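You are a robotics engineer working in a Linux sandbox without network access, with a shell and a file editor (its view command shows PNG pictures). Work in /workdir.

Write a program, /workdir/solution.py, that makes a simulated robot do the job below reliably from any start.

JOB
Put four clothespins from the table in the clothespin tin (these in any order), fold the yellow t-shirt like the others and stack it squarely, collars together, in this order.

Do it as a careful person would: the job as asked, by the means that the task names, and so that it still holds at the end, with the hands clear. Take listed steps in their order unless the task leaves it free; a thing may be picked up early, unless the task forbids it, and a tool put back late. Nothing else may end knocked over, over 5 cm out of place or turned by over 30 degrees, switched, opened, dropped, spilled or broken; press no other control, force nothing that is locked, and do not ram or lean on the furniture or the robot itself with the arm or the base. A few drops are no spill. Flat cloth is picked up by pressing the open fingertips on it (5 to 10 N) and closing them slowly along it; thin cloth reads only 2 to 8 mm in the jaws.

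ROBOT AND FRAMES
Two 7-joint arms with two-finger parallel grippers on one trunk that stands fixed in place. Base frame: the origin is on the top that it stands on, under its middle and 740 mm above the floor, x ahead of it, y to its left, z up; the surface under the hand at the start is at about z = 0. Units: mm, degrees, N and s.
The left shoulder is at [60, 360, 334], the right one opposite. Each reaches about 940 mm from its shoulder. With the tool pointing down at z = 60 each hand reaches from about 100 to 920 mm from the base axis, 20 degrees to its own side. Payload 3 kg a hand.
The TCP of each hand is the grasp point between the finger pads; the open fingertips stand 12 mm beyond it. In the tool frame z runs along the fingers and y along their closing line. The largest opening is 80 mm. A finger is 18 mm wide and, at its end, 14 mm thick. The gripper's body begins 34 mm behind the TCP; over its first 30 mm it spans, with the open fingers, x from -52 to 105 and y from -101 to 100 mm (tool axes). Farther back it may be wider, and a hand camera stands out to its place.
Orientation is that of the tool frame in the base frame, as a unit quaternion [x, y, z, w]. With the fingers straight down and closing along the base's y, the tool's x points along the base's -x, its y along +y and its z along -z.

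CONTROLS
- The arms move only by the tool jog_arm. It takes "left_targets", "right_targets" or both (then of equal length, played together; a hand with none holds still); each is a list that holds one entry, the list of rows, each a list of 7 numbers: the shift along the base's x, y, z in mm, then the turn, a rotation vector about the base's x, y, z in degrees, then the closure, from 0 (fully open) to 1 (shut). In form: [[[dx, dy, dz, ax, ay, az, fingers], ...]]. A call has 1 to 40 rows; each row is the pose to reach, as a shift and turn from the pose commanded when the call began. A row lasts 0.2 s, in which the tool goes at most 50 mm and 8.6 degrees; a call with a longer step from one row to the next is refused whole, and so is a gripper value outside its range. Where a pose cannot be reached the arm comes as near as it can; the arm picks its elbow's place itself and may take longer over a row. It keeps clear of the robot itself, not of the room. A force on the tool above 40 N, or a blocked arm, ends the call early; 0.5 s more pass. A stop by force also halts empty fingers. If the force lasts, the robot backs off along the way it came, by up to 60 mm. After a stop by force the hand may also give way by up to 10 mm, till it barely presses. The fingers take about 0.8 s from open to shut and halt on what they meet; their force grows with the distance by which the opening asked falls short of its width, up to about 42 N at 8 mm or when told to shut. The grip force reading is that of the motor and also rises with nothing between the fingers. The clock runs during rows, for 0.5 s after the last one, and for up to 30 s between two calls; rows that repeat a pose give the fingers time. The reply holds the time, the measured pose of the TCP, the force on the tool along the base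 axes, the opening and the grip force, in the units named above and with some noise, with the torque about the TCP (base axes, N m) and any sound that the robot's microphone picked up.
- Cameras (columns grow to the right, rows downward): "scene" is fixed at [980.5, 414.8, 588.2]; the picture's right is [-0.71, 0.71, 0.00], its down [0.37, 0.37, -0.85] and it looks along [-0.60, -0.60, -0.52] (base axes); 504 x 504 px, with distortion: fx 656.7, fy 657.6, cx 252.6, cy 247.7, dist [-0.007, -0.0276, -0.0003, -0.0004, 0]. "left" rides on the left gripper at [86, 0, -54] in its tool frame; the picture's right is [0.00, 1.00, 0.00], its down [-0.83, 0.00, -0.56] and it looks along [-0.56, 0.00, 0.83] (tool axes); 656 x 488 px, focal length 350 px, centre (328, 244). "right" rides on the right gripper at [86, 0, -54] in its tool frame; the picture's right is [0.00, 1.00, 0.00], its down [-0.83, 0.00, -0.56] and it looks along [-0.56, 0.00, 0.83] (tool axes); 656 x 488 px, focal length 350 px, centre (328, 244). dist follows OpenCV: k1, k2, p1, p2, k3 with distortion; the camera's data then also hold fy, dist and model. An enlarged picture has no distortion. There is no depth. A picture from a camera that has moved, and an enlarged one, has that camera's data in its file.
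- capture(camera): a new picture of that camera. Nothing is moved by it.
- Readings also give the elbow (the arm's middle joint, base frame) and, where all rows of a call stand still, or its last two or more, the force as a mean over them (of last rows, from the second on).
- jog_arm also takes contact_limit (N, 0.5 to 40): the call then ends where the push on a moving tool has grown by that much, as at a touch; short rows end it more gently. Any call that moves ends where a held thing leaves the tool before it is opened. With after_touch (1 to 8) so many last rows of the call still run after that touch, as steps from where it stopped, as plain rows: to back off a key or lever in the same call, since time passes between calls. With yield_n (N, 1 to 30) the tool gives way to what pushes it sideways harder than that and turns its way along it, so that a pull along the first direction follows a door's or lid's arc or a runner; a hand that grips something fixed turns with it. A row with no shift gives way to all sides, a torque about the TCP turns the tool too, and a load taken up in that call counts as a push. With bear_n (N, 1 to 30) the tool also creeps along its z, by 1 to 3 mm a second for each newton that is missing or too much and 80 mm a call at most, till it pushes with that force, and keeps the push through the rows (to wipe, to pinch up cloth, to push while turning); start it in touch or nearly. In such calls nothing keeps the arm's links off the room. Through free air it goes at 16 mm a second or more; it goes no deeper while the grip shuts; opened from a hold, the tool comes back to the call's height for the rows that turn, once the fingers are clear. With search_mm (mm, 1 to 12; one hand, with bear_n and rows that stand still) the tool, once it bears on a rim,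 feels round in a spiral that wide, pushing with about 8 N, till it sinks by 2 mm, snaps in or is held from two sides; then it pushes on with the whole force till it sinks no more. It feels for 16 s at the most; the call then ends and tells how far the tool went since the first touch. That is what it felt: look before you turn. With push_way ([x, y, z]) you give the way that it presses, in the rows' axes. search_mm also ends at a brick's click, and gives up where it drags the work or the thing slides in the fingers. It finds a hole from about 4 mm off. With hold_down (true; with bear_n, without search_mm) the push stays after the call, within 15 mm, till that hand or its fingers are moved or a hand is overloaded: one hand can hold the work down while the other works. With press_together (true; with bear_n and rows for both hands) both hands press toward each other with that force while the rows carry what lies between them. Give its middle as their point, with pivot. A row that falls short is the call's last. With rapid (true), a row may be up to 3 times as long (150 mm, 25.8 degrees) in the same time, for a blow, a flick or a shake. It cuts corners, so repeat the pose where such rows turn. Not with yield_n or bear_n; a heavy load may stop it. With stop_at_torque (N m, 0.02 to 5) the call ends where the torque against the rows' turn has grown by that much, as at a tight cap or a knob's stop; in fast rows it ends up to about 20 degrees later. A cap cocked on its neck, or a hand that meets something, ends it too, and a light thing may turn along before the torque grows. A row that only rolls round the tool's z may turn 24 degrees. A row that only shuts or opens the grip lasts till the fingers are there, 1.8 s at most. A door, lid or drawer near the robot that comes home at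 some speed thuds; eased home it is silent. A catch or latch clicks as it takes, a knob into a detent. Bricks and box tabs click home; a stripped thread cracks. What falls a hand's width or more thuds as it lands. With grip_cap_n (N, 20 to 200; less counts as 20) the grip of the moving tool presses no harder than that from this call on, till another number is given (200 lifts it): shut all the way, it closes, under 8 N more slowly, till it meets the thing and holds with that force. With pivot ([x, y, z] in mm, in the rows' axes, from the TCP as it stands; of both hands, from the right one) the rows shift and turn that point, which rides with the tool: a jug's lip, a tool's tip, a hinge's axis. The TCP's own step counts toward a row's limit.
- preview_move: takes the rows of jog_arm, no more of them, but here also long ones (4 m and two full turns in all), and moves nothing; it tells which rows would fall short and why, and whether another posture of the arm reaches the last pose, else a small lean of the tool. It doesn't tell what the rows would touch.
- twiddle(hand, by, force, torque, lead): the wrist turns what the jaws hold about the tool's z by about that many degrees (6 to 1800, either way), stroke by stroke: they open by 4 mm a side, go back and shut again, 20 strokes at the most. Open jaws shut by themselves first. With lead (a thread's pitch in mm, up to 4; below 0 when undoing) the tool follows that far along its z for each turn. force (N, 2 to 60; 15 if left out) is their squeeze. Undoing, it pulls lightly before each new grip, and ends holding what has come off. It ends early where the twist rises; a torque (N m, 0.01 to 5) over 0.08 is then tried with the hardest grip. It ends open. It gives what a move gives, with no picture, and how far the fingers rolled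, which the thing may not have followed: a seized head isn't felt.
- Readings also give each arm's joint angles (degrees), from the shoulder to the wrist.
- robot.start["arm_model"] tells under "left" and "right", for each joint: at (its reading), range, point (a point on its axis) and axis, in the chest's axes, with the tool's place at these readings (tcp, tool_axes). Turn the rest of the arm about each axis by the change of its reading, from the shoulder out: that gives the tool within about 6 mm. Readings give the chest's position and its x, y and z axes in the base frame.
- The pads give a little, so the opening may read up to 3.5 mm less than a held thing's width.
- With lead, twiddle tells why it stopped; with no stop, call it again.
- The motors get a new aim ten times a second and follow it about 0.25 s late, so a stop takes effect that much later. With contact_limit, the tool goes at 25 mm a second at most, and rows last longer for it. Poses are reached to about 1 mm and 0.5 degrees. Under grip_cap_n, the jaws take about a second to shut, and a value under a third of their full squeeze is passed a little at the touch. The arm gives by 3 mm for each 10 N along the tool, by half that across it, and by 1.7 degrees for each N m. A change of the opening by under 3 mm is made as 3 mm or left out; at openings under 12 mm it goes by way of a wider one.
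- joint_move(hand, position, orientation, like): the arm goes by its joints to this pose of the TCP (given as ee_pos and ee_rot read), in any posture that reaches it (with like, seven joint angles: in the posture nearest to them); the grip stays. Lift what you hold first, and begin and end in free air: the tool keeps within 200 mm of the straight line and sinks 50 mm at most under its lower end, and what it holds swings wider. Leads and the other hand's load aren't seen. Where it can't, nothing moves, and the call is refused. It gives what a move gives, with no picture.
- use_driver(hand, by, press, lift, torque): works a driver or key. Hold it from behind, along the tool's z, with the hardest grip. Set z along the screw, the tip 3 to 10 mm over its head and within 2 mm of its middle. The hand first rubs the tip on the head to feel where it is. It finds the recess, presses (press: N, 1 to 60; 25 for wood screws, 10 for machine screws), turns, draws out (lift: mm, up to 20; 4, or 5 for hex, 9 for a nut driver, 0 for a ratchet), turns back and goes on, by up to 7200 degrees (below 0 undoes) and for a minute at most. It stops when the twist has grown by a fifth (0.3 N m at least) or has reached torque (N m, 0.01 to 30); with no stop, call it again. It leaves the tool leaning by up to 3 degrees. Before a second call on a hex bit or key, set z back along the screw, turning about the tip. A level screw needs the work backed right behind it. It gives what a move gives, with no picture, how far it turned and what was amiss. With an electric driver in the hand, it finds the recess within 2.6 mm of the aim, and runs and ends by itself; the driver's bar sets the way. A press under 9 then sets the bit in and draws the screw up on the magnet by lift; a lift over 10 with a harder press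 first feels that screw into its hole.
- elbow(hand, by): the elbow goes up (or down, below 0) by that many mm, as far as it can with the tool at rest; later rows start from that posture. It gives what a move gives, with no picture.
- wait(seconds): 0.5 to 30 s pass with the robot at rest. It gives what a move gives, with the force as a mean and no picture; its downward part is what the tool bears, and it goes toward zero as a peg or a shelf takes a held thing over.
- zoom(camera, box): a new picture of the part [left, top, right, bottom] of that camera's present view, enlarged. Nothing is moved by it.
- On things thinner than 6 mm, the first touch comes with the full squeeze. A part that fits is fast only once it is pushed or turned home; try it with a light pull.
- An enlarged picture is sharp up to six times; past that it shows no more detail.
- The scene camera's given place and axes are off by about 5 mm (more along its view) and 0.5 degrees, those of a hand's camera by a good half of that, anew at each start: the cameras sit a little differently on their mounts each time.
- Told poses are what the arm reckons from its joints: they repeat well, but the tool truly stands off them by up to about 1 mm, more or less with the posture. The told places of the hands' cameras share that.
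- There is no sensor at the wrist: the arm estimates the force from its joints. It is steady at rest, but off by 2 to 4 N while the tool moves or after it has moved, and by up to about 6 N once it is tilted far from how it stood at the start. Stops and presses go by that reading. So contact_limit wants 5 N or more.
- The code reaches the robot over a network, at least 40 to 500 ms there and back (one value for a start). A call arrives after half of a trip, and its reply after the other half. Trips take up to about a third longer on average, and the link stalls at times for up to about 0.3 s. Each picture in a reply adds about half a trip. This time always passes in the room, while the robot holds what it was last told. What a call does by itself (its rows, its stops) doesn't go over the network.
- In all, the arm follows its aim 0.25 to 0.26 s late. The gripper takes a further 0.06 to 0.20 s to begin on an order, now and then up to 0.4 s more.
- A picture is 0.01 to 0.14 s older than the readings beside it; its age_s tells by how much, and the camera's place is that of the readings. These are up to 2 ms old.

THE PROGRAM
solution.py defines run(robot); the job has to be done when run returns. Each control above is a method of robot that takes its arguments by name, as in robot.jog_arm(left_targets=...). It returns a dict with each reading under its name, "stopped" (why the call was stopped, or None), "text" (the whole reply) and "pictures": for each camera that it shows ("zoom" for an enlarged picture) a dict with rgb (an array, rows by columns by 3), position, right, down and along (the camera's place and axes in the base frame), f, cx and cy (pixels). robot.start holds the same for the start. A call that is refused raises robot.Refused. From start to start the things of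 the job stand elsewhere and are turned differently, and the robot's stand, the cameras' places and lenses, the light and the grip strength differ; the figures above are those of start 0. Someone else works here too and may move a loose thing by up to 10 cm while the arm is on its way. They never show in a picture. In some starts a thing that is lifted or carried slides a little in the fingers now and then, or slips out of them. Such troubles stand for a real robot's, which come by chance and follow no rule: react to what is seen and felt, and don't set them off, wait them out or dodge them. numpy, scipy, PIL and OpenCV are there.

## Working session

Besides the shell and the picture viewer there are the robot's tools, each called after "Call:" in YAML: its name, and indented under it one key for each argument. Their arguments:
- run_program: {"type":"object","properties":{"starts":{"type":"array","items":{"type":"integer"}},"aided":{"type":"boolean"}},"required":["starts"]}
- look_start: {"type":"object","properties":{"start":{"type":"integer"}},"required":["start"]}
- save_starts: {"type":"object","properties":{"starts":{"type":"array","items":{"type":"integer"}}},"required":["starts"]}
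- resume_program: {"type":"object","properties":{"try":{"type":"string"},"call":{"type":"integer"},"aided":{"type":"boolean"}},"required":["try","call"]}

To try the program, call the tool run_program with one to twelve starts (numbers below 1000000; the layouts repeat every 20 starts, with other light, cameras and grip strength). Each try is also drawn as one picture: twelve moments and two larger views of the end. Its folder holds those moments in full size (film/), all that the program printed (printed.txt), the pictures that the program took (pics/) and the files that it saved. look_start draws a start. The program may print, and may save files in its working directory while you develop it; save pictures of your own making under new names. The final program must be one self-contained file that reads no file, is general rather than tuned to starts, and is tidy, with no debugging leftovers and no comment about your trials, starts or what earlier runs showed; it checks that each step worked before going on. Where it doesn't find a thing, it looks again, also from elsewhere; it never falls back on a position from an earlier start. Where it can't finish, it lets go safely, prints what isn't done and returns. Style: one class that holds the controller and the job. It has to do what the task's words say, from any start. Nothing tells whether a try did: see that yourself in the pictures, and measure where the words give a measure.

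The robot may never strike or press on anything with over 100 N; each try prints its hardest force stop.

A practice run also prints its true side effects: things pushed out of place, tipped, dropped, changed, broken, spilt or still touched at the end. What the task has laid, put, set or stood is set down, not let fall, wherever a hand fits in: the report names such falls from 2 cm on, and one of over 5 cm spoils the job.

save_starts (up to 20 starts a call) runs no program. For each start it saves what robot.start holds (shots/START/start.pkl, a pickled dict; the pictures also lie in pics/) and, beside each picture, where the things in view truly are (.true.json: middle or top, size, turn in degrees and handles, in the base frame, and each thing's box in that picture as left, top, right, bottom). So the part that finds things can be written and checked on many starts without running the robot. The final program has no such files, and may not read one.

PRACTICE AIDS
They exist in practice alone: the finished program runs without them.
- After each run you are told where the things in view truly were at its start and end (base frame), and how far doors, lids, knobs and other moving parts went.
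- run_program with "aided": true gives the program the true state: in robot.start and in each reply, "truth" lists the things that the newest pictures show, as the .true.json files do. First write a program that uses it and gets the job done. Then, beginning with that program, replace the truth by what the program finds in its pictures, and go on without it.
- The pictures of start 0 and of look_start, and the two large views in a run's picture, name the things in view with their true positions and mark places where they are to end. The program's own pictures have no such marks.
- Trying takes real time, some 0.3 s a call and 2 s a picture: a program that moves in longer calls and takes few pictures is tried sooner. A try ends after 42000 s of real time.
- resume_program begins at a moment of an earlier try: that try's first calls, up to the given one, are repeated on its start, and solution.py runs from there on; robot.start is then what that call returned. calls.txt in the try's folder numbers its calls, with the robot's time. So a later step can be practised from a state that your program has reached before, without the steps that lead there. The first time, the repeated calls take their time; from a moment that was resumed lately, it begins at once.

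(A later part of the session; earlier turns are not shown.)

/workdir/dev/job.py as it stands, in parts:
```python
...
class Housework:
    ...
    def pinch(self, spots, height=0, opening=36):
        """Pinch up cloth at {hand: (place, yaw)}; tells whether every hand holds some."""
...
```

View /tmp/a.png

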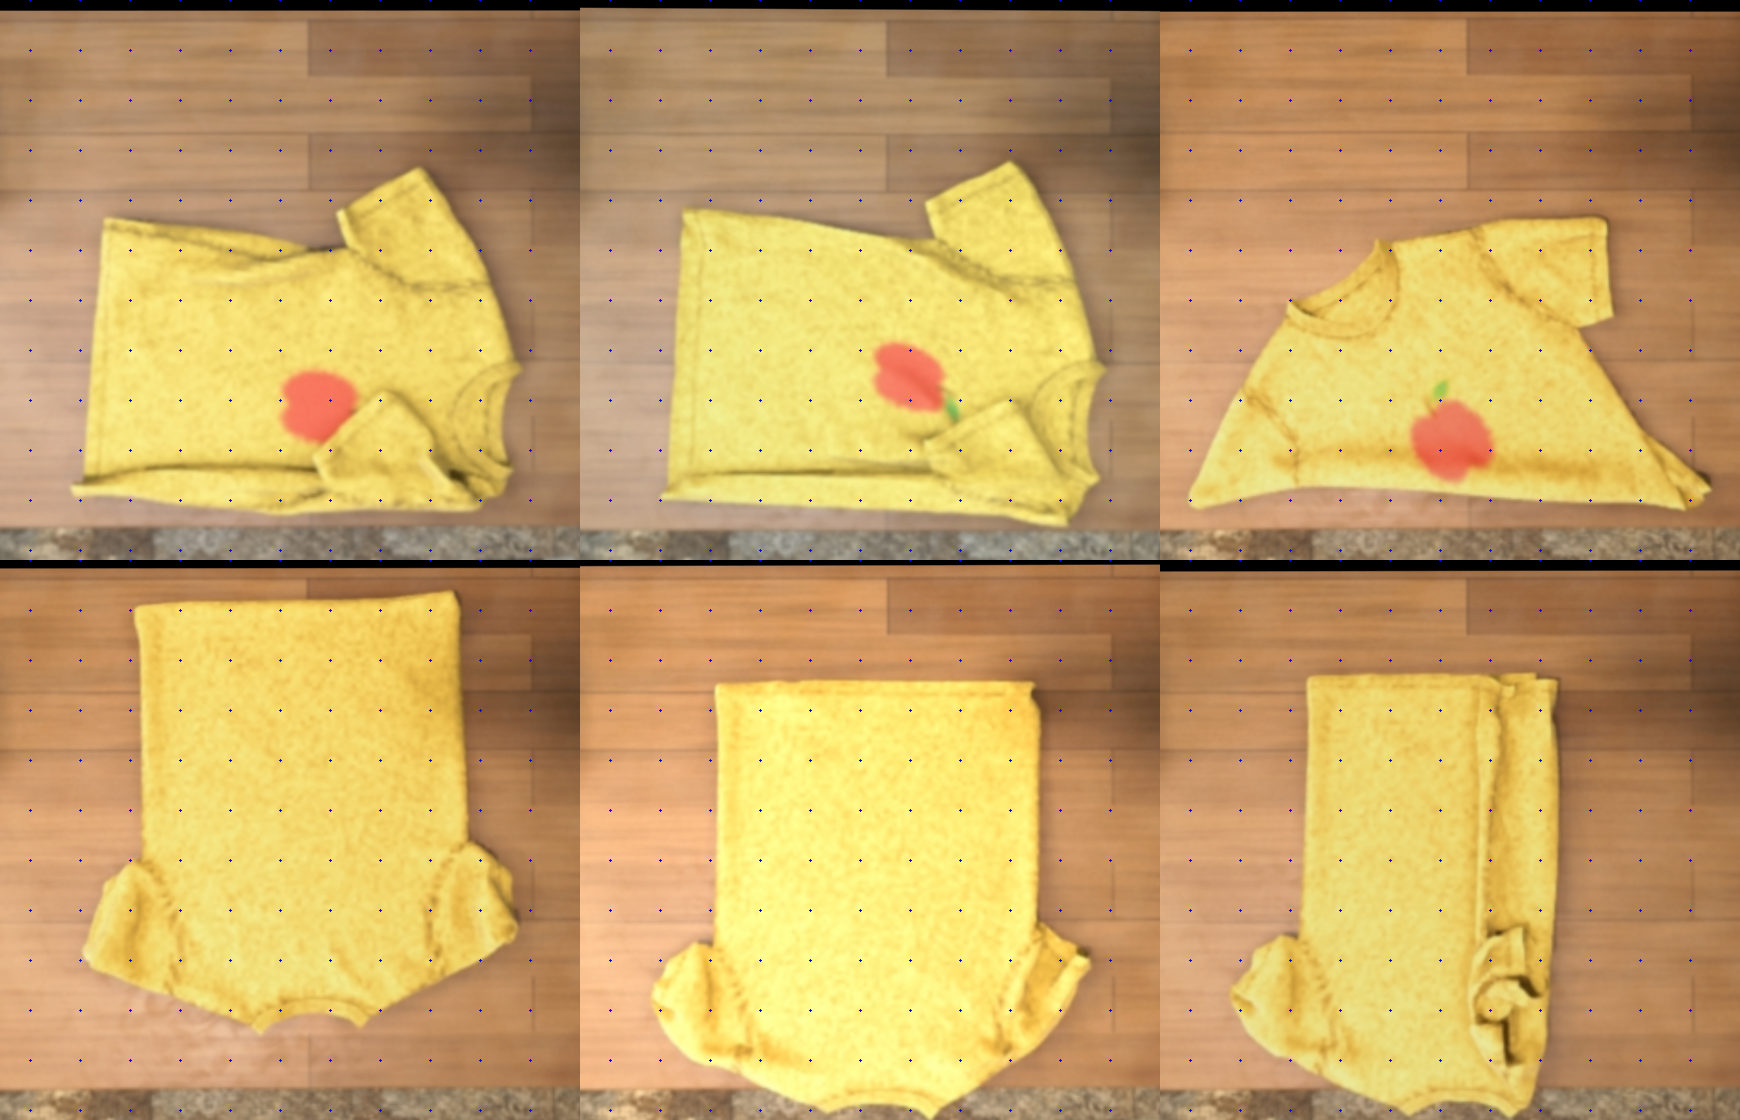

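```bash
cd /workdir
f(){ grep '^#' runs/008_start$1/printed.txt | sed -E "s/ jog_arm//; s/ own .*//; s/ j\[[^]]*\]//g; s/\. / /g; s/\.\]/]/g; s/ +/ /g; s/real[0-9]+ //; s/stops so far.*//" | cut -c1-150; }; f 1 | sed -n '33,72p'; echo ...; f 1 | sed -n '108,122p'; echo; f 5 | sed -n '45,66p'; ls runs/006_start0; grep -n "bear_n" -B4 runs/006_start0/*.py | cut -c1-220 | head -20
```

```text
#33 put_pin t=52.4 2r R[ 402 -156 70] w15.6 F[ 1 -1 0] 
#34 put_pin t=54.6 1r {'contact_limit': 6} R[ 402 -155 38] w15.6 F[ 0 -0 -0] stopped in row 1 (right hand): the force on the tool changed by as much a
#35 put_pin t=56.3 3r R[ 401 -156 100] w23.7 F[ 1 -0 0] 
#36 take_pin t=59.3 12r R[ 602 -208 105] w29.7 F[ 1 -0 0] 
#37 take_pin capture real2
#38 take_pin t=60.5 2r R[ 606 -206 34] w29.7 F[ 1 -0 1] 
#39 take_pin t=61.9 1r {'contact_limit': 8} R[ 606 -206 18] w29.7 F[ 0 -1 1] 
#40 take_pin t=63.1 1r {'grip_cap_n': 200} R[ 606 -206 18] w15.6 F[ 0 -0 1] 
#41 put_pin t=66.6 14r R[ 382 -156 95] w15.6 F[ 1 -0 0] 
#42 put_pin capture real2
#43 survey_pins t=70.0 12r L[390 390 290] w80.0 F[-1 -0 -1] R[ 572 -150 416] w15.6 F[ 2 -0 -0] 
#44 survey_pins capture real1
#45 put_pin t=73.9 12r R[ 385 -156 130] w15.6 F[ 1 -0 0] 
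#46 put_pin t=75.0 2r R[ 384 -156 70] w15.6 F[ 0 -1 2] 
#47 put_pin t=76.8 1r {'contact_limit': 6} R[ 385 -157 48] w15.6 F[ 1 -1 1] stopped in row 1 (right hand): the force on the tool changed by as much as
#48 put_pin t=78.2 3r R[ 384 -157 100] w23.7 F[ 2 -0 1] 
#49 take_pin t=81.1 11r R[ 634 -246 105] w29.7 F[ 0 -1 0] 
#50 take_pin capture real2
#51 take_pin t=82.3 2r R[ 637 -245 34] w29.7 F[ 1 -0 0] 
#52 take_pin t=83.6 1r {'contact_limit': 8} R[ 637 -245 18] w29.7 F[ 2 -0 1] 
#53 take_pin t=84.8 1r {'grip_cap_n': 200} R[ 637 -245 18] w15.6 F[ 2 -0 1] 
#54 put_pin t=88.0 13r R[ 403 -155 95] w15.6 F[ 1 -2 0] 
#55 put_pin capture real2
#56 survey_pins t=91.4 12r L[390 390 290] w80.0 F[-2 -1 -1] R[ 573 -150 416] w15.6 F[ 2 -0 -0] 
#57 survey_pins capture real1
#58 put_pin t=95.1 12r R[ 402 -155 130] w15.6 F[ 0 -0 2] 
#59 put_pin t=96.2 2r R[ 404 -155 70] w15.6 F[ 0 -1 -0] 
#60 put_pin t=97.8 1r {'contact_limit': 6} R[ 404 -156 54] w15.6 F[ 1 -0 2] stopped in row 1 (right hand): the force on the tool changed by as much as
#61 put_pin t=99.0 2r R[ 403 -156 99] w23.7 F[2 0 0] 
#62 survey_pins t=102.1 12r L[390 390 290] w80.0 F[-2 -1 -1] R[ 572 -150 416] w23.7 F[ 1 -0 0] 
#63 survey_pins capture real2
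#64 survey_pins t=105.3 3r L[389 390 290] w80.0 F[-1 -1 -1] R[616 -60 456] w23.7 F[2 0 0] 
#65 survey_pins capture real1
#66 take_pin t=109.7 12r R[ 326 -231 104] w29.7 F[ 0 -1 -0] 
#67 take_pin capture real2
#68 survey_pins t=113.3 12r L[390 390 290] w80.0 F[-1 -0 -1] R[617 -60 456] w29.7 F[ 2 -0 0] 
#69 survey_pins capture real1
#70 take_pin t=117.3 12r R[ 324 -230 105] w29.7 F[ 1 -0 1] 
#71 take_pin capture real2
#72 survey_pins t=121.1 12r L[390 390 290] w80.0 F[-3 -0 -0] R[617 -60 456] w29.7 F[ 2 -0 0] 
...
#108 slide_tin t=197.8 21r R[ 429 -175 110] w26.7 F[ 1 -0 1] 
#109 slide_tin t=198.8 2r R[ 434 -172 68] w26.7 F[ 1 -0 1] 
#110 slide_tin t=199.9 1r {'contact_limit': 8} R[ 434 -172 64] w26.7 F[-0 1 2] stopped in row 1 (right hand): the force on the tool changed by as much
#111 slide_tin t=203.2 13r R[ 457 -310 246] w26.7 F[1 1 1] 
#112 slide_tin capture real3
#113 slide_tin t=207.0 13r R[ 433 -184 68] w26.7 F[-0 -1 1] 
#114 slide_tin t=208.3 1r {'contact_limit': 8} R[ 434 -185 64] w26.7 F[ 0 -1 4] stopped in row 1 (right hand): the force on the tool changed by as muc
#115 slide_tin t=212.3 13r R[ 455 -309 245] w26.7 F[ 2 0 -0] 
#116 slide_tin capture real2
#117 slide_tin t=216.2 13r R[ 434 -184 68] w26.7 F[2 0 0] 
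#118 slide_tin t=217.3 1r {'contact_limit': 8} R[ 434 -184 64] w26.7 F[ 2 -0 2] stopped in row 1 (right hand): the force on the tool changed by as muc
#119 slide_tin t=220.5 13r R[ 457 -311 246] w26.7 F[2 0 0] 
#120 slide_tin capture real2
#121 slide_tin t=225.0 13r R[ 434 -182 69] w26.7 F[1 0 1] 
#122 slide_tin t=226.1 1r {'contact_limit': 8} R[ 434 -182 64] w26.7 F[ 1 -0 3] stopped in row 1 (right hand): the force on the tool changed by as muc

#45 slide_tin t=73.6 10r R[ 420 -226 68] w24.5 F[ 1 -2 -1] 
#46 slide_tin t=75.4 1r {'contact_limit': 8} R[ 421 -228 48] w24.5 F[-0 0 0] stopped in row 1 (right hand): the force on the tool changed by as much a
#47 slide_tin t=78.3 11r R[ 456 -310 246] w24.5 F[-2 -1 -3] 
#48 slide_tin capture real2
#49 slide_tin t=81.5 11r R[ 421 -228 68] w24.5 F[ 1 -1 0] 
#50 slide_tin t=83.2 1r {'contact_limit': 8} R[ 421 -228 48] w24.5 F[ 1 -0 -1] stopped in row 1 (right hand): the force on the tool changed by as much
#51 slide_tin t=86.4 12r R[ 457 -310 245] w24.5 F[-1 -2 -3] 
#52 slide_tin capture real1
#53 slide_tin t=89.5 11r R[ 421 -227 68] w24.5 F[ 2 -2 -2] 
#54 slide_tin t=91.3 1r {'contact_limit': 8} R[ 421 -229 48] w24.5 F[-0 -3 -0] stopped in row 1 (right hand): the force on the tool changed by as much
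#55 slide_tin t=94.9 11r R[ 456 -311 246] w24.5 F[ 0 -2 -0] 
#56 slide_tin capture real2
#57 slide_tin t=98.0 10r R[ 421 -227 68] w24.5 F[-0 -2 -1] 
#58 slide_tin t=99.3 1r {'contact_limit': 8} R[ 421 -229 48] w24.5 F[-1 -0 1] 
#59 slide_tin t=100.5 1r R[ 421 -229 48] w2.5 F[-0 -0 1] 
#60 slide_tin t=104.2 13r R[ 365 -309 47] w23.6 F[ 0 -2 -1] 
#61 slide_tin t=106.9 6r R[ 456 -310 246] w23.6 F[-1 -1 -2] 
#62 slide_tin capture real2
#63 pile_look t=109.6 8r L[567 500 396] w79.9 F[-1 0 -0] R[ 390 -390 290] w23.6 F[ 1 -2 -2] 
#64 pile_look capture real1
#65 overview t=113.6 10r L[536 71 506] w79.9 F[-1 2 -0] R[ 390 -390 290] w23.6 F[-1 -2 -1] 
#66 overview capture real2
calls.txt
film
film.png
pics
printed.txt
solution.py
```

```bash
cd /workdir; ls dev; wc -l dev/*.py; nproc; free -g
```

```text
__pycache__
act.py
arm.py
cloth.py
exp0.py
exp1.py
exp2.py
fake.py
jit.py
job.py
lib.py
mont.py
realpics.py
runfake.py
tail.py
   24 dev/act.py
   26 dev/arm.py
  275 dev/cloth.py
    7 dev/exp0.py
  102 dev/exp1.py
  137 dev/exp2.py
  139 dev/fake.py
  132 dev/jit.py
  527 dev/job.py
   95 dev/lib.py
   20 dev/mont.py
    5 dev/realpics.py
   18 dev/runfake.py
   31 dev/tail.py
 1538 total
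2
               total        used        free      shared  buff/cache   available
Mem:               3           0           3           0           0           3
Swap:              0           0           0
```

```bash
cd /workdir; cat dev/job.py
```

```text
"""Put the clothespins in their tin, then fold the yellow t-shirt and stack it on the pile.

Lengths are in mm and angles in degrees, in the base frame.  A hand's yaw is the heading from
its camera to its fingers; the fingers close across that heading.
"""
import cv2
import numpy as np
from scipy.spatial.transform import Rotation

SIDE = {'left': 1, 'right': -1}
SHOULDER = np.array([60.0, 360.0, 333.0])
CAMERA = np.array([86.0, 0.0, -54.0])
FINGER_ROW = 330                        # below this row a hand camera shows the fingers
TIP = 12                                # height of the TCP when the fingertips touch the table
TABLE = (130, 724, -404, 714)           # the part of the table top to work on: x and y limits
PIN = (106, 16)
TIN = (150, 85)
TIN_HEIGHT = 50
TIN_PARK = np.array([345.0, -350.0])
LANE = 10                               # the y about which the shirt is laid out
PILE = (229, 189)
PILE_HEIGHT = 42


class Housework:
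    """The controller of both arms and the job they do."""

    def __init__(self, robot):
        self.robot = robot
        self.now = robot.start
        self.aim = {hand: dict(at=self.place(hand), yaw=0.0, pitch=None, opening=80.0)
                    for hand in SIDE}
        self.camera_shift = {hand: self.finger_offset(robot.start['pictures'][hand])
                             for hand in SIDE}
        self.tin = None
        self.tin_home = None
        self.pile = None

    # ------------------------------------------------------------------ geometry

    @staticmethod
    def way(heading):
        """The unit vector in the table's plane with this heading."""
        return np.array([np.cos(np.radians(heading)), np.sin(np.radians(heading))])

    @staticmethod
    def heading(vector):
        return np.degrees(np.arctan2(vector[1], vector[0]))

    @staticmethod
    def nearest(angle, to, period=180):
        """The angle, give or take whole periods, that lies nearest to another."""
        return to + (angle - to + period / 2) % period - period / 2

    @staticmethod
    def upright(yaw, pitch=0):
        """Fingers down; a positive pitch swings them toward the camera's side."""
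        return Rotation.from_euler('ZY', [yaw, pitch + 180], degrees=True)

    def orientation(self, hand, at, yaw, pitch):
        """The tool's orientation; with no pitch given it leans as little as its reach needs."""
        if pitch is not None:
            return self.upright(yaw, pitch)
        out = np.array(at[:2]) - SHOULDER[:2] * (1, SIDE[hand])
        leans = np.radians(sorted(range(-50, 70), key=abs))
        wrist_out = np.linalg.norm(out) - 207 * np.sin(leans) - 88 * np.cos(leans)
        wrist_up = at[2] + 207 * np.cos(leans) - 88 * np.sin(leans) - SHOULDER[2]
        span = np.hypot(wrist_out, wrist_up)
        lean = leans[np.argmax((wrist_out > 170) & (span > 215) & (span < 675))]
        axis = np.array([out[1], -out[0], 0]) / np.linalg.norm(out)
        return Rotation.from_rotvec(axis * lean) * self.upright(yaw)

    # ------------------------------------------------------------------ moving

    def place(self, hand):
        return np.array(self.now[hand + '_ee_pos'], float)

    def turn(self, hand):
        return Rotation.from_quat(self.now[hand + '_ee_rot'])

    def width(self, hand):
        return self.now[hand + '_grip_width']

    def jog(self, rows, **options):
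        """Play rows for one hand or both; tells whether the call ran to its end."""
        targets = {hand + '_targets': [np.asarray(r, float).tolist()] for hand, r in rows.items()}
        self.now = self.robot.jog_arm(**targets, **options)
        return not self.now['stopped']

    def plan(self, legs, step):
        """The poses and openings, row by row, that lead each hand through the legs."""
        hands = [hand for hand in SIDE if any(hand in leg for leg in legs)]
        track = {hand: [(self.place(hand), self.turn(hand), self.aim[hand]['opening'])]
                 for hand in hands}
        for leg in legs:
            spans, count = {}, 1
            for hand in hands:
                aim = self.aim[hand]
                at, turn, opening = track[hand][-1]
                swing = np.radians([0, 0, leg.get(hand, {}).get('yaw', aim['yaw']) - aim['yaw']])
                aim.update(leg.get(hand, {}))
                shift = tilt = np.zeros(3)
                if {'at', 'yaw', 'pitch'} & set(leg.get(hand, ())):
                    goal = self.orientation(hand, aim['at'], aim['yaw'], aim['pitch'])
                    shift = aim['at'] - at
                    tilt = (goal * (Rotation.from_rotvec(swing) * turn).inv()).as_rotvec()
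                spans[hand] = shift, swing, tilt, aim['opening'] - opening
                spin = np.degrees(np.linalg.norm(swing + tilt))
                count = max(count, int(max(np.linalg.norm(shift) / step, spin / 8.1)) + 1)
            for hand, (shift, swing, tilt, widen) in spans.items():
                at, turn, opening = track[hand][-1]
                track[hand] += [(at + shift * t,
                                 Rotation.from_rotvec(tilt * t) * Rotation.from_rotvec(swing * t) * turn,
                                 opening + widen * t) for t in np.arange(1, count + 1) / count]
        return track

    def move(self, *legs, step=46, **options):
        """Go through legs, each {hand: changes to its aim}; tells whether no touch ended it.

        Only a move with a contact limit may be stopped.  Any other stop, and falling short
        of the goal, is an error.
        """
        track = self.plan(legs, step)
        while len(next(iter(track.values()))) > 1:
            rows = {hand: np.array([[*(at - start), *(turn * facing.inv()).as_rotvec(degrees=True),
                                     np.clip(1 - opening / 80, 0, 1)] for at, turn, opening in rest[:40]])
                    for hand, ((start, facing, _), *rest) in track.items()}
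            count = min(np.cumprod(np.linalg.norm(r[:, 3:6], axis=1) < 170).sum() for r in rows.values())
            track = {hand: poses[count:] for hand, poses in track.items()}
            ended = self.jog({hand: r[:count] for hand, r in rows.items()}, **options)
            if not ended or any(np.linalg.norm(self.place(hand) - poses[0][0]) > 20
                                for hand, poses in track.items()):
                for hand in track:
                    facing = self.heading(self.turn(hand).apply([0, 1, 0])) - 90
                    self.aim[hand].update(at=self.place(hand),
                                          yaw=self.nearest(facing, -60 * SIDE[hand], 360))
                if not ended and 'contact_limit' in options:
                    return False
                raise RuntimeError('a move fell short: %s' % self.now['stopped'])
        return True

    def above(self, hand, height, **changes):
        """An aim straight over the hand's present one."""
        return dict(at=(*self.aim[hand]['at'][:2], height), **changes)

    def camera_at(self, at, pitch=30):
        """An aim that puts the hand's camera at a place; at pitch 30 it looks straight down."""
        return dict(at=at - self.upright(0, pitch).apply(CAMERA), yaw=0, pitch=pitch)

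    @staticmethod
    def aside(hand, yaw=60):
        """An aim out of the other hand's way and out of its view."""
        return dict(at=(390, 390 * SIDE[hand], 290), yaw=-yaw * SIDE[hand], pitch=None)

    def raise_elbows(self):
        """Bring back an elbow that has swung out of its arm's upright plane."""
        for hand in SIDE:
            shoulder = SHOULDER * (1, SIDE[hand], 1)
            wrist = self.place(hand) - self.turn(hand).apply([0, 0, 207]) - shoulder
            across = self.way(self.heading(wrist) + 90)
            if abs((self.now[hand + '_elbow'] - shoulder)[:2] @ across) > 130:
                self.now = self.robot.elbow(hand=hand, by=200)

    # ------------------------------------------------------------------ seeing

    @staticmethod
    def finger_offset(picture):
        """How far the camera sits off the fingers' middle, from their mirror line."""
        grey = np.log(cv2.GaussianBlur(picture['rgb'], (0, 0), 1.2).mean(2) + 10)
        edges = np.clip(cv2.Sobel(grey, -1, 1, 0)[345:430], -0.5, 0.5)
        shifts = np.arange(-40, 41)
        likeness = [-(edges * np.roll(edges[:, ::-1], shift, 1)).sum() for shift in shifts]
        return (shifts[np.argmax(likeness)] - 1) / 2 * 105 / picture['f']

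    def look(self, hand):
        picture = dict(self.robot.capture(camera=hand)['pictures'][hand])
        picture['position'] = picture['position'] - picture['right'] * self.camera_shift[hand]
        return picture

    @staticmethod
    def from_above(picture, height, area=TABLE, cell=2):
        """The picture on a level plane: log colours, which cells it shows, and their places."""
        grid = np.stack(np.meshgrid(np.arange(area[0], area[1], cell),
                                    np.arange(area[2], area[3], cell), indexing='ij'), -1)
        rays = np.dstack([grid, np.full(grid.shape[:2], height)]) - picture['position']
        depth = np.maximum(rays @ picture['along'], 1)
        column = (picture['cx'] + picture['f'] * (rays @ picture['right']) / depth).astype('f4')
        row = (picture['cy'] + picture['f'] * (rays @ picture['down']) / depth).astype('f4')
        seen = (column > 1) & (column < picture['rgb'].shape[1] - 2) & (row > 1) & (row < FINGER_ROW)
        rgb = cv2.remap(cv2.GaussianBlur(picture['rgb'], (0, 0), 0.7), column, row, cv2.INTER_LINEAR)
        seen &= (grid[..., 0] < TABLE[1] + 12) & (grid[..., 1] > TABLE[2] - 8)
        return np.log(rgb.astype('f4') + 6), seen, grid.astype(float)

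    @staticmethod
    def tints(colours, seen):
        """How much redder and how much less blue than the table's wood each cell is."""
        red, warm = colours[..., 0] - colours[..., 1], colours[..., 1] - colours[..., 2]
        wood = seen & (red > 0.08) & (red < 0.55) & (warm - red < 0.25)
        if not wood.any():
            return red - 0.25, warm - 0.3
        return red - np.median(red[wood]), warm - np.median(warm[wood])

    def yellow(self, colours, seen):
        red, warm = self.tints(colours, seen)
        return (warm - red > 0.22) & (warm > 0.12) & (red > -0.4) & (colours[..., 0] > 3.3) & seen

    def find_boxes(self, field, grid, size, rim, headings):
        """Rate each cell as the middle of a rectangle that is set inside its rim and clear outside."""
        cell = grid[1, 0, 0] - grid[0, 0, 0]
        reach = int((np.hypot(*size) / 2 + rim + 6) / cell)
        offsets = np.dstack(np.mgrid[-reach:reach + 1, -reach:reach + 1]) * cell
        scores = []
        for heading in headings:
            outside = np.maximum(abs(offsets @ self.way(heading)) - size[0] / 2,
                                 abs(offsets @ self.way(heading + 90)) - size[1] / 2)
            inner, outer = (np.clip((rim / 2 - abs(outside - middle)) / cell + 0.5, 0, 1)
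                            for middle in (-rim / 2, rim / 2 + 1))
            kernel = (inner / inner.sum() - outer / outer.sum()).astype('f4')
            scores.append(cv2.filter2D(field.astype('f4'), -1, kernel,
                                       borderType=cv2.BORDER_CONSTANT))
        return np.max(scores, 0), np.asarray(headings)[np.argmax(scores, 0)]

    def find_box(self, field, grid, size, rim, least):
        """The middle and heading of the best such rectangle, or None if it rates too low."""
        headings = np.arange(0, 180, 4.0)
        for _ in range(2):
            score, heading = self.find_boxes(field, grid, size, rim, headings)
            best = np.unravel_index(score.argmax(), score.shape)
            headings = heading[best] + np.arange(-3, 4.0)
        return (grid[best], heading[best]) if score[best] > least else None

    def within(self, grid, box, size, margin):
        """Which places lie in a rectangle, given by its middle and heading, or near it."""
        offsets = grid - box[0]
        return ((abs(offsets @ self.way(box[1])) < size[0] / 2 + margin)
                & (abs(offsets @ self.way(box[1] + 90)) < size[1] / 2 + margin))

    @staticmethod
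    def around(middle, reach):
        return middle[0] - reach, middle[0] + reach, middle[1] - reach, middle[1] + reach

    def find_tin(self, picture, area=(200, 730, -420, 200)):
        colours, seen, grid = self.from_above(picture, TIN_HEIGHT, area)
        red, _ = self.tints(colours, seen)
        return self.find_box(np.clip((red - 0.15) / 0.2, 0, 1) * seen, grid, TIN, 6, 0.42)

    def find_pins(self, picture, area=TABLE, cell=2, headings=np.arange(0, 180, 4.0)):
        """The middle and heading of each clothespin that lies on the table outside the tin."""
        colours, seen, grid = self.from_above(picture, PIN[1] * 0.7, area, cell)
        levels = np.uint8(colours * 45)
        levels[~seen] = np.median(levels[seen], 0)
        wood = (cv2.medianBlur(levels, 80 // cell + 1) + 0.5) / 45
        lift = colours - wood
        light = lift[..., 1] + lift[..., 2]
        headroom = np.clip(0.6 * (np.log(261) - wood[..., 1:]).sum(2), 0.12, 0.5)
        pale = np.clip(np.minimum(light, 3 * (light - 2 * lift[..., 0])) / headroom, 0, 1) * seen
        score, heading = self.find_boxes(pale, grid, PIN, 8, headings)
        score[self.within(grid, self.tin, TIN, 5)] = 0
        score[cv2.blur(np.float32(self.yellow(colours, seen)), (60 // cell,) * 2) > 0.35] = 0
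        pins = []
        while score.max() > 0.45:
            best = np.unravel_index(score.argmax(), score.shape)
            pins.append((grid[best], heading[best]))
            score[self.within(grid, pins[-1], (160, 0), 14)] = 0
        return pins

    def find_pile(self, picture):
        """The top shirt's middle and the heading of its collar."""
        colours, seen, grid = self.from_above(picture, PILE_HEIGHT - 4, (200, 740, 50, 780))
        blue = (colours[..., 2] - colours[..., 0] > 0.2) & seen
        pile = self.find_box(blue, grid, PILE, 16, 0.5)
        if pile is None:
            return None
        shade = colours[..., 2]
        lines = abs(cv2.GaussianBlur(shade, (0, 0), 1) - cv2.GaussianBlur(shade, (0, 0), 3))
        ends = (pile[1], pile[1] + 180)
        marks = [lines[self.within(grid, (pile[0] + 68 * self.way(end), end), (50, 110), 0)].mean()
                 for end in ends]
        return pile[0], ends[np.argmax(marks)]

    def find_shirt(self, picture, height=5):
        """The places that the yellow shirt covers, and those of its red print."""
        colours, seen, grid = self.from_above(picture, height, (130, 780, -420, 714))
        ink = (self.tints(colours, seen)[0] > 0.25) & seen & ~self.within(grid, self.tin, TIN, 45)
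        mask = np.uint8(self.yellow(colours, seen) | ink)
        mask = cv2.morphologyEx(mask, cv2.MORPH_CLOSE, np.ones((3, 3)))
        mask = cv2.morphologyEx(mask, cv2.MORPH_OPEN, np.ones((3, 3)))
        outlines = cv2.findContours(mask, cv2.RETR_EXTERNAL, cv2.CHAIN_APPROX_NONE)[0]
        mask[:] = 0
        if outlines:
            cv2.drawContours(mask, [max(outlines, key=cv2.contourArea)], 0, 1, cv2.FILLED)
        if mask.sum() < 1500:
            raise RuntimeError('the yellow shirt is not in view')
        return grid[mask > 0], grid[(mask > 0) & ink]

    # ------------------------------------------------------------------ clothespins

    def survey_pins(self, at=(515, -150, 500)):
        """Look down with the right hand; finds the tin anew and gives the loose pins."""
        self.move({'right': self.camera_at(at, 24), 'left': self.aside('left')})
        picture = self.look('right')
        tin = self.find_tin(picture)
        if tin is None:
            return None
        self.tin = tin
        return self.find_pins(picture)

    def room_beside(self, pin, others):
        """The distance from a pin's middle to the nearest other pin."""
        along = np.linspace(-0.5, 0.5, 12)[:, None] * PIN[0]
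        return min([np.linalg.norm(middle + along * self.way(heading) - pin[0], axis=1).min()
                    for middle, heading in others] + [100])

    def take_pin(self, pin):
        """Pick up a pin after a close look at it; tells whether it is in the fingers."""
        yaw = self.nearest(pin[1], 45)
        self.move({'right': dict(at=(*pin[0], 105), yaw=yaw, pitch=0, opening=30)})
        found = self.find_pins(self.look('right'), self.around(pin[0], 90), 1,
                               yaw + np.arange(-10, 11, 2.0))
        found = [near for near in found if self.within(near[0], pin, (70, 28), 0)]
        if not found:
            return False
        middle, yaw = found[0]
        self.move({'right': dict(at=(*middle, 60), yaw=yaw)}, {'right': dict(at=(*middle, 34))})
        self.move({'right': self.above('right', TIP + 6)}, contact_limit=8)
        if self.place('right')[2] < TIP + 10:
            self.move({'right': dict(opening=0)}, grip_cap_n=200)
        held = self.aim['right']['opening'] == 0 and 10 < self.width('right') < 21
        if not held:
            self.move({'right': dict(opening=30)}, {'right': self.above('right', 90)})
        return held

    def put_pin(self, lane):
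        """Set the held pin down along the tin, in the lane to one side of its middle."""
        def over_lane(height):
            yaw = self.nearest(self.tin[1], 60)
            middle = self.tin[0] + lane * 9.5 * self.way(yaw + 90)
            return {'right': dict(at=(*middle, height), yaw=yaw, pitch=0)}

        self.move({'right': self.above('right', 90)}, over_lane(95))
        tin = self.find_tin(self.look('right'), self.around(self.tin[0], 120))
        if tin is None or np.linalg.norm(tin[0] - self.tin[0]) > 10:
            if self.survey_pins() is None:
                raise RuntimeError('the tin is not in view')
            self.move(over_lane(130))
        self.move(over_lane(70))
        self.move(over_lane(24), contact_limit=6)
        if self.place('right')[2] > 64 or self.width('right') < 10:
            raise RuntimeError('the pin did not go into the tin')
        self.move({'right': dict(opening=24)}, {'right': self.above('right', 100)})

    def fill_tin(self):
        """Put the pins in the tin, until a look from above shows none outside it."""
        views = [(515, -150, 500), (560, -60, 540), (460, -240, 560)]
        pins, placed, misses = [], 0, 0
        for _ in range(16):
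            try:
                if not pins:
                    pins = self.survey_pins(views[misses % len(views)])
                    if not pins:
                        misses += 1
                        if pins is not None and (placed >= 4 or misses > len(views)):
                            return placed >= 4
                        continue
                rooms = [self.room_beside(pin, pins[:i] + pins[i + 1:]) for i, pin in enumerate(pins)]
                if self.take_pin(pins.pop(int(np.argmax(rooms)))):
                    self.put_pin(1 if placed % 2 else -1)
                    placed += 1
                else:
                    pins = []
            except (RuntimeError, self.robot.Refused) as trouble:
                print('Clothespins:', trouble)
                self.let_go()
                pins = []
        return False

    def slide_tin(self, middle, heading):
        """Slide the tin by its long wall to a place and heading, and check that it is there."""
        for _ in range(4):
            if np.linalg.norm(self.tin[0] - middle) < 14:
                if abs(self.nearest(self.tin[1], heading) - heading) < 10:
                    return True
            goal = self.nearest(heading, 45)
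            yaw = self.nearest(self.tin[1], goal)

            def by_wall(at, yaw, height=47, **changes):
                wall = at + (TIN[1] / 2 - 2) * self.way(yaw + 90) + 20 * self.way(yaw)
                return {'right': dict(at=(*wall, height), yaw=yaw, pitch=0, **changes)}

            def inland(at):
                return np.array([at[0], max(at[1], TABLE[2] + 105)])

            self.move(by_wall(self.tin[0], yaw, 110, opening=26), by_wall(self.tin[0], yaw, 68))
            if self.move(by_wall(self.tin[0], yaw), contact_limit=8):
                self.move({'right': dict(opening=0)})
                self.move(by_wall(inland(self.tin[0]), yaw), by_wall(inland(middle), goal),
                          by_wall(middle, goal), {'right': dict(opening=24)}, step=30)
            self.move({'right': self.above('right', 110)},
                      {'right': self.camera_at((max(middle[0], 400), middle[1] + 40, 330), 24)})
            tin = self.find_tin(self.look('right'))
            if tin is not None:
                self.tin = tin
            elif self.survey_pins() is None:
                break
        return False

    # ------------------------------------------------------------------ handling cloth

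    def overview(self):
        """Clear the hands away and look down on the whole table."""
        self.move({'left': self.camera_at((480, 70, 590), 24), 'right': self.aside('right')})
        self.raise_elbows()
        return self.look('left')

    def tip(self, cloth, heading, inset=20):
        """A spot just inside the cloth's farthest point along a heading, and the way inward."""
        reach = cloth @ self.way(heading)
        ends = cloth[reach > reach.max() - 3]
        end = ends[np.linalg.norm(ends - ends.mean(0), axis=1).argmin()]
        inward = self.heading(cloth[np.linalg.norm(cloth - end, axis=1) < 45].mean(0) - end)
        return end + inset * self.way(inward), inward

    def pinch(self, spots, height=0, opening=36):
        """Pinch up cloth at {hand: (place, yaw)}; tells whether every hand holds some."""
        self.move({hand: dict(at=(*at, height + 85), yaw=yaw, pitch=0, opening=opening)
                   for hand, (at, yaw) in spots.items()},
                  {hand: dict(at=(*at, height + TIP + 8)) for hand, (at, _) in spots.items()})
        gaps = [opening, *np.linspace(opening, 12, 5)[1:], 0]
        rows = [[0.2 * (i % 2), 0, 0, 0, 0, 0, 1 - gap / 80] for i, gap in enumerate(gaps)]
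        self.jog({hand: rows for hand in spots}, bear_n=7)
        for hand in spots:
            self.aim[hand].update(at=self.place(hand), opening=0)
        return all(self.width(hand) > 0.3 for hand in spots)

    def release(self, *hands):
        """The legs that open the fingers and lift them off the cloth."""
        return ({hand: dict(opening=40) for hand in hands},
                {hand: self.above(hand, self.aim[hand]['at'][2] + 85) for hand in hands})

    def let_go(self):
        """Set down whatever the hands hold, on the table, and lift them clear."""
        for hand in SIDE:
            self.aim[hand].update(at=self.place(hand), pitch=None)
        holding = [hand for hand in SIDE if self.aim[hand]['opening'] == 0 or self.width(hand) < 18]
        if holding:
            shift = min(0, 620 - max(self.place(hand)[0] for hand in holding))
            self.move({hand: dict(at=self.place(hand) + (shift, 0, 0), opening=0) for hand in holding})
            self.move({hand: self.above(hand, min(self.place(hand)[2], 80)) for hand in holding})
            self.move({hand: self.above(hand, TIP + 10) for hand in holding}, contact_limit=8)
            self.move({hand: dict(opening=30) for hand in holding})
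        self.move({hand: self.above(hand, max(self.place(hand)[2], 130)) for hand in SIDE})

    def lay_strip(self, hand, other):
        """Hang the shirt from one hand and lay it out across the table, the other hand looking."""
        side = SIDE[hand]
        self.move({hand: self.above(hand, 200, pitch=None), other: self.aside(other, 90)},
                  {hand: dict(at=(560, -side * 245, 530), yaw=-side * 90)},
                  {hand: dict(at=(560, side * 20, 275))},
                  {hand: dict(at=(560, side * 285, 26)),
                   other: dict(at=(560, -side * 220, 400), yaw=side * 90, pitch=0)})
        return self.find_shirt(self.look(other))[0]

    def hold_longest(self, cloth):
        """Take the lowest point in turns, until the hands hold the shirt's far-apart ends."""
        hand, other = 'left', 'right'
        middle = cloth.mean(0)
        self.move({hand: dict(at=(*middle, 170), yaw=0, pitch=0, opening=50)},
                  {hand: dict(at=(*middle, 75))}, {hand: dict(opening=0)})
        if self.width(hand) < 0.5:
            self.move({hand: dict(opening=40)})
            if not self.pinch({hand: (self.tip(cloth, 90)[0], -90)}):
                return False
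        for turn in range(4):
            cloth = self.lay_strip(hand, other)
            spot, _ = self.tip(cloth, 90 * SIDE[other])
            if not self.pinch({other: (spot, -90 * SIDE[other])}):
                return False
            length = np.linalg.norm(self.place(hand) - self.place(other))
            if turn and length > 450 - 20 * turn:
                return True
            self.move(*self.release(hand))
            hand, other = other, hand
        return False

    def pair(self, x, height, span, heading=90, y=LANE):
        """An aim for both hands, their cameras outward; the heading is from right to left."""
        return {hand: dict(at=(*((x, y) + side * span / 2 * self.way(heading)), height),
                           yaw=heading - 90 - 90 * side, pitch=None) for hand, side in SIDE.items()}

    def pinch_pair(self, left, right, height=0, opening=36):
        """Pinch a spot with each hand, the fingers closing across the line between them."""
        heading = self.nearest(self.heading(left - right), 90, 360)
        return self.pinch({'left': (left, heading - 180), 'right': (right, heading)}, height, opening)

    def lay(self, hang, way, longest):
        """Lift what both hands hold, pull it taut and lay it out, away from the robot or toward it."""
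        left, right = self.place('left')[:2], self.place('right')[:2]
        span = np.linalg.norm(left - right)
        start = np.array([*(left + right) / 2, 60, self.nearest(self.heading(left - right), 90, 360)])
        self.move(*(self.pair(x, height, span, heading, y)
                    for x, y, height, heading in np.linspace(start, (450, LANE, hang, 90), 4)))
        if longest > span + 10:
            if not self.move(self.pair(450, hang, longest), contact_limit=5):
                span = np.linalg.norm(self.place('left') - self.place('right')) - 15
            else:
                span = longest
        if way > 0:
            path = [(190, hang + 30), (290, hang - 50), (620, 70), (690, 22)]
        else:
            path = [(770, hang + 30), (765, hang - 80), (380, 70), (695 - hang, 22)]
        self.move(*(self.pair(x, height, span) for x, height in path))
        self.move(*self.release(*SIDE))

    def carry_over(self, goals, rise):
        """Take held cloth along an arc to {hand: place} and let it go there."""
        starts = {hand: self.place(hand) for hand in goals}
        self.move(*({hand: dict(at=starts[hand] + (goal - starts[hand]) * (1 - np.cos(t)) / 2
                                + (0, 0, rise * np.sin(t))) for hand, goal in goals.items()}
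                    for t in np.linspace(0, np.pi, 9)[1:]), step=36)
        self.move(*self.release(*goals))

    def run(self):
        raise NotImplementedError


def run(robot):
    Housework(robot).run()
```

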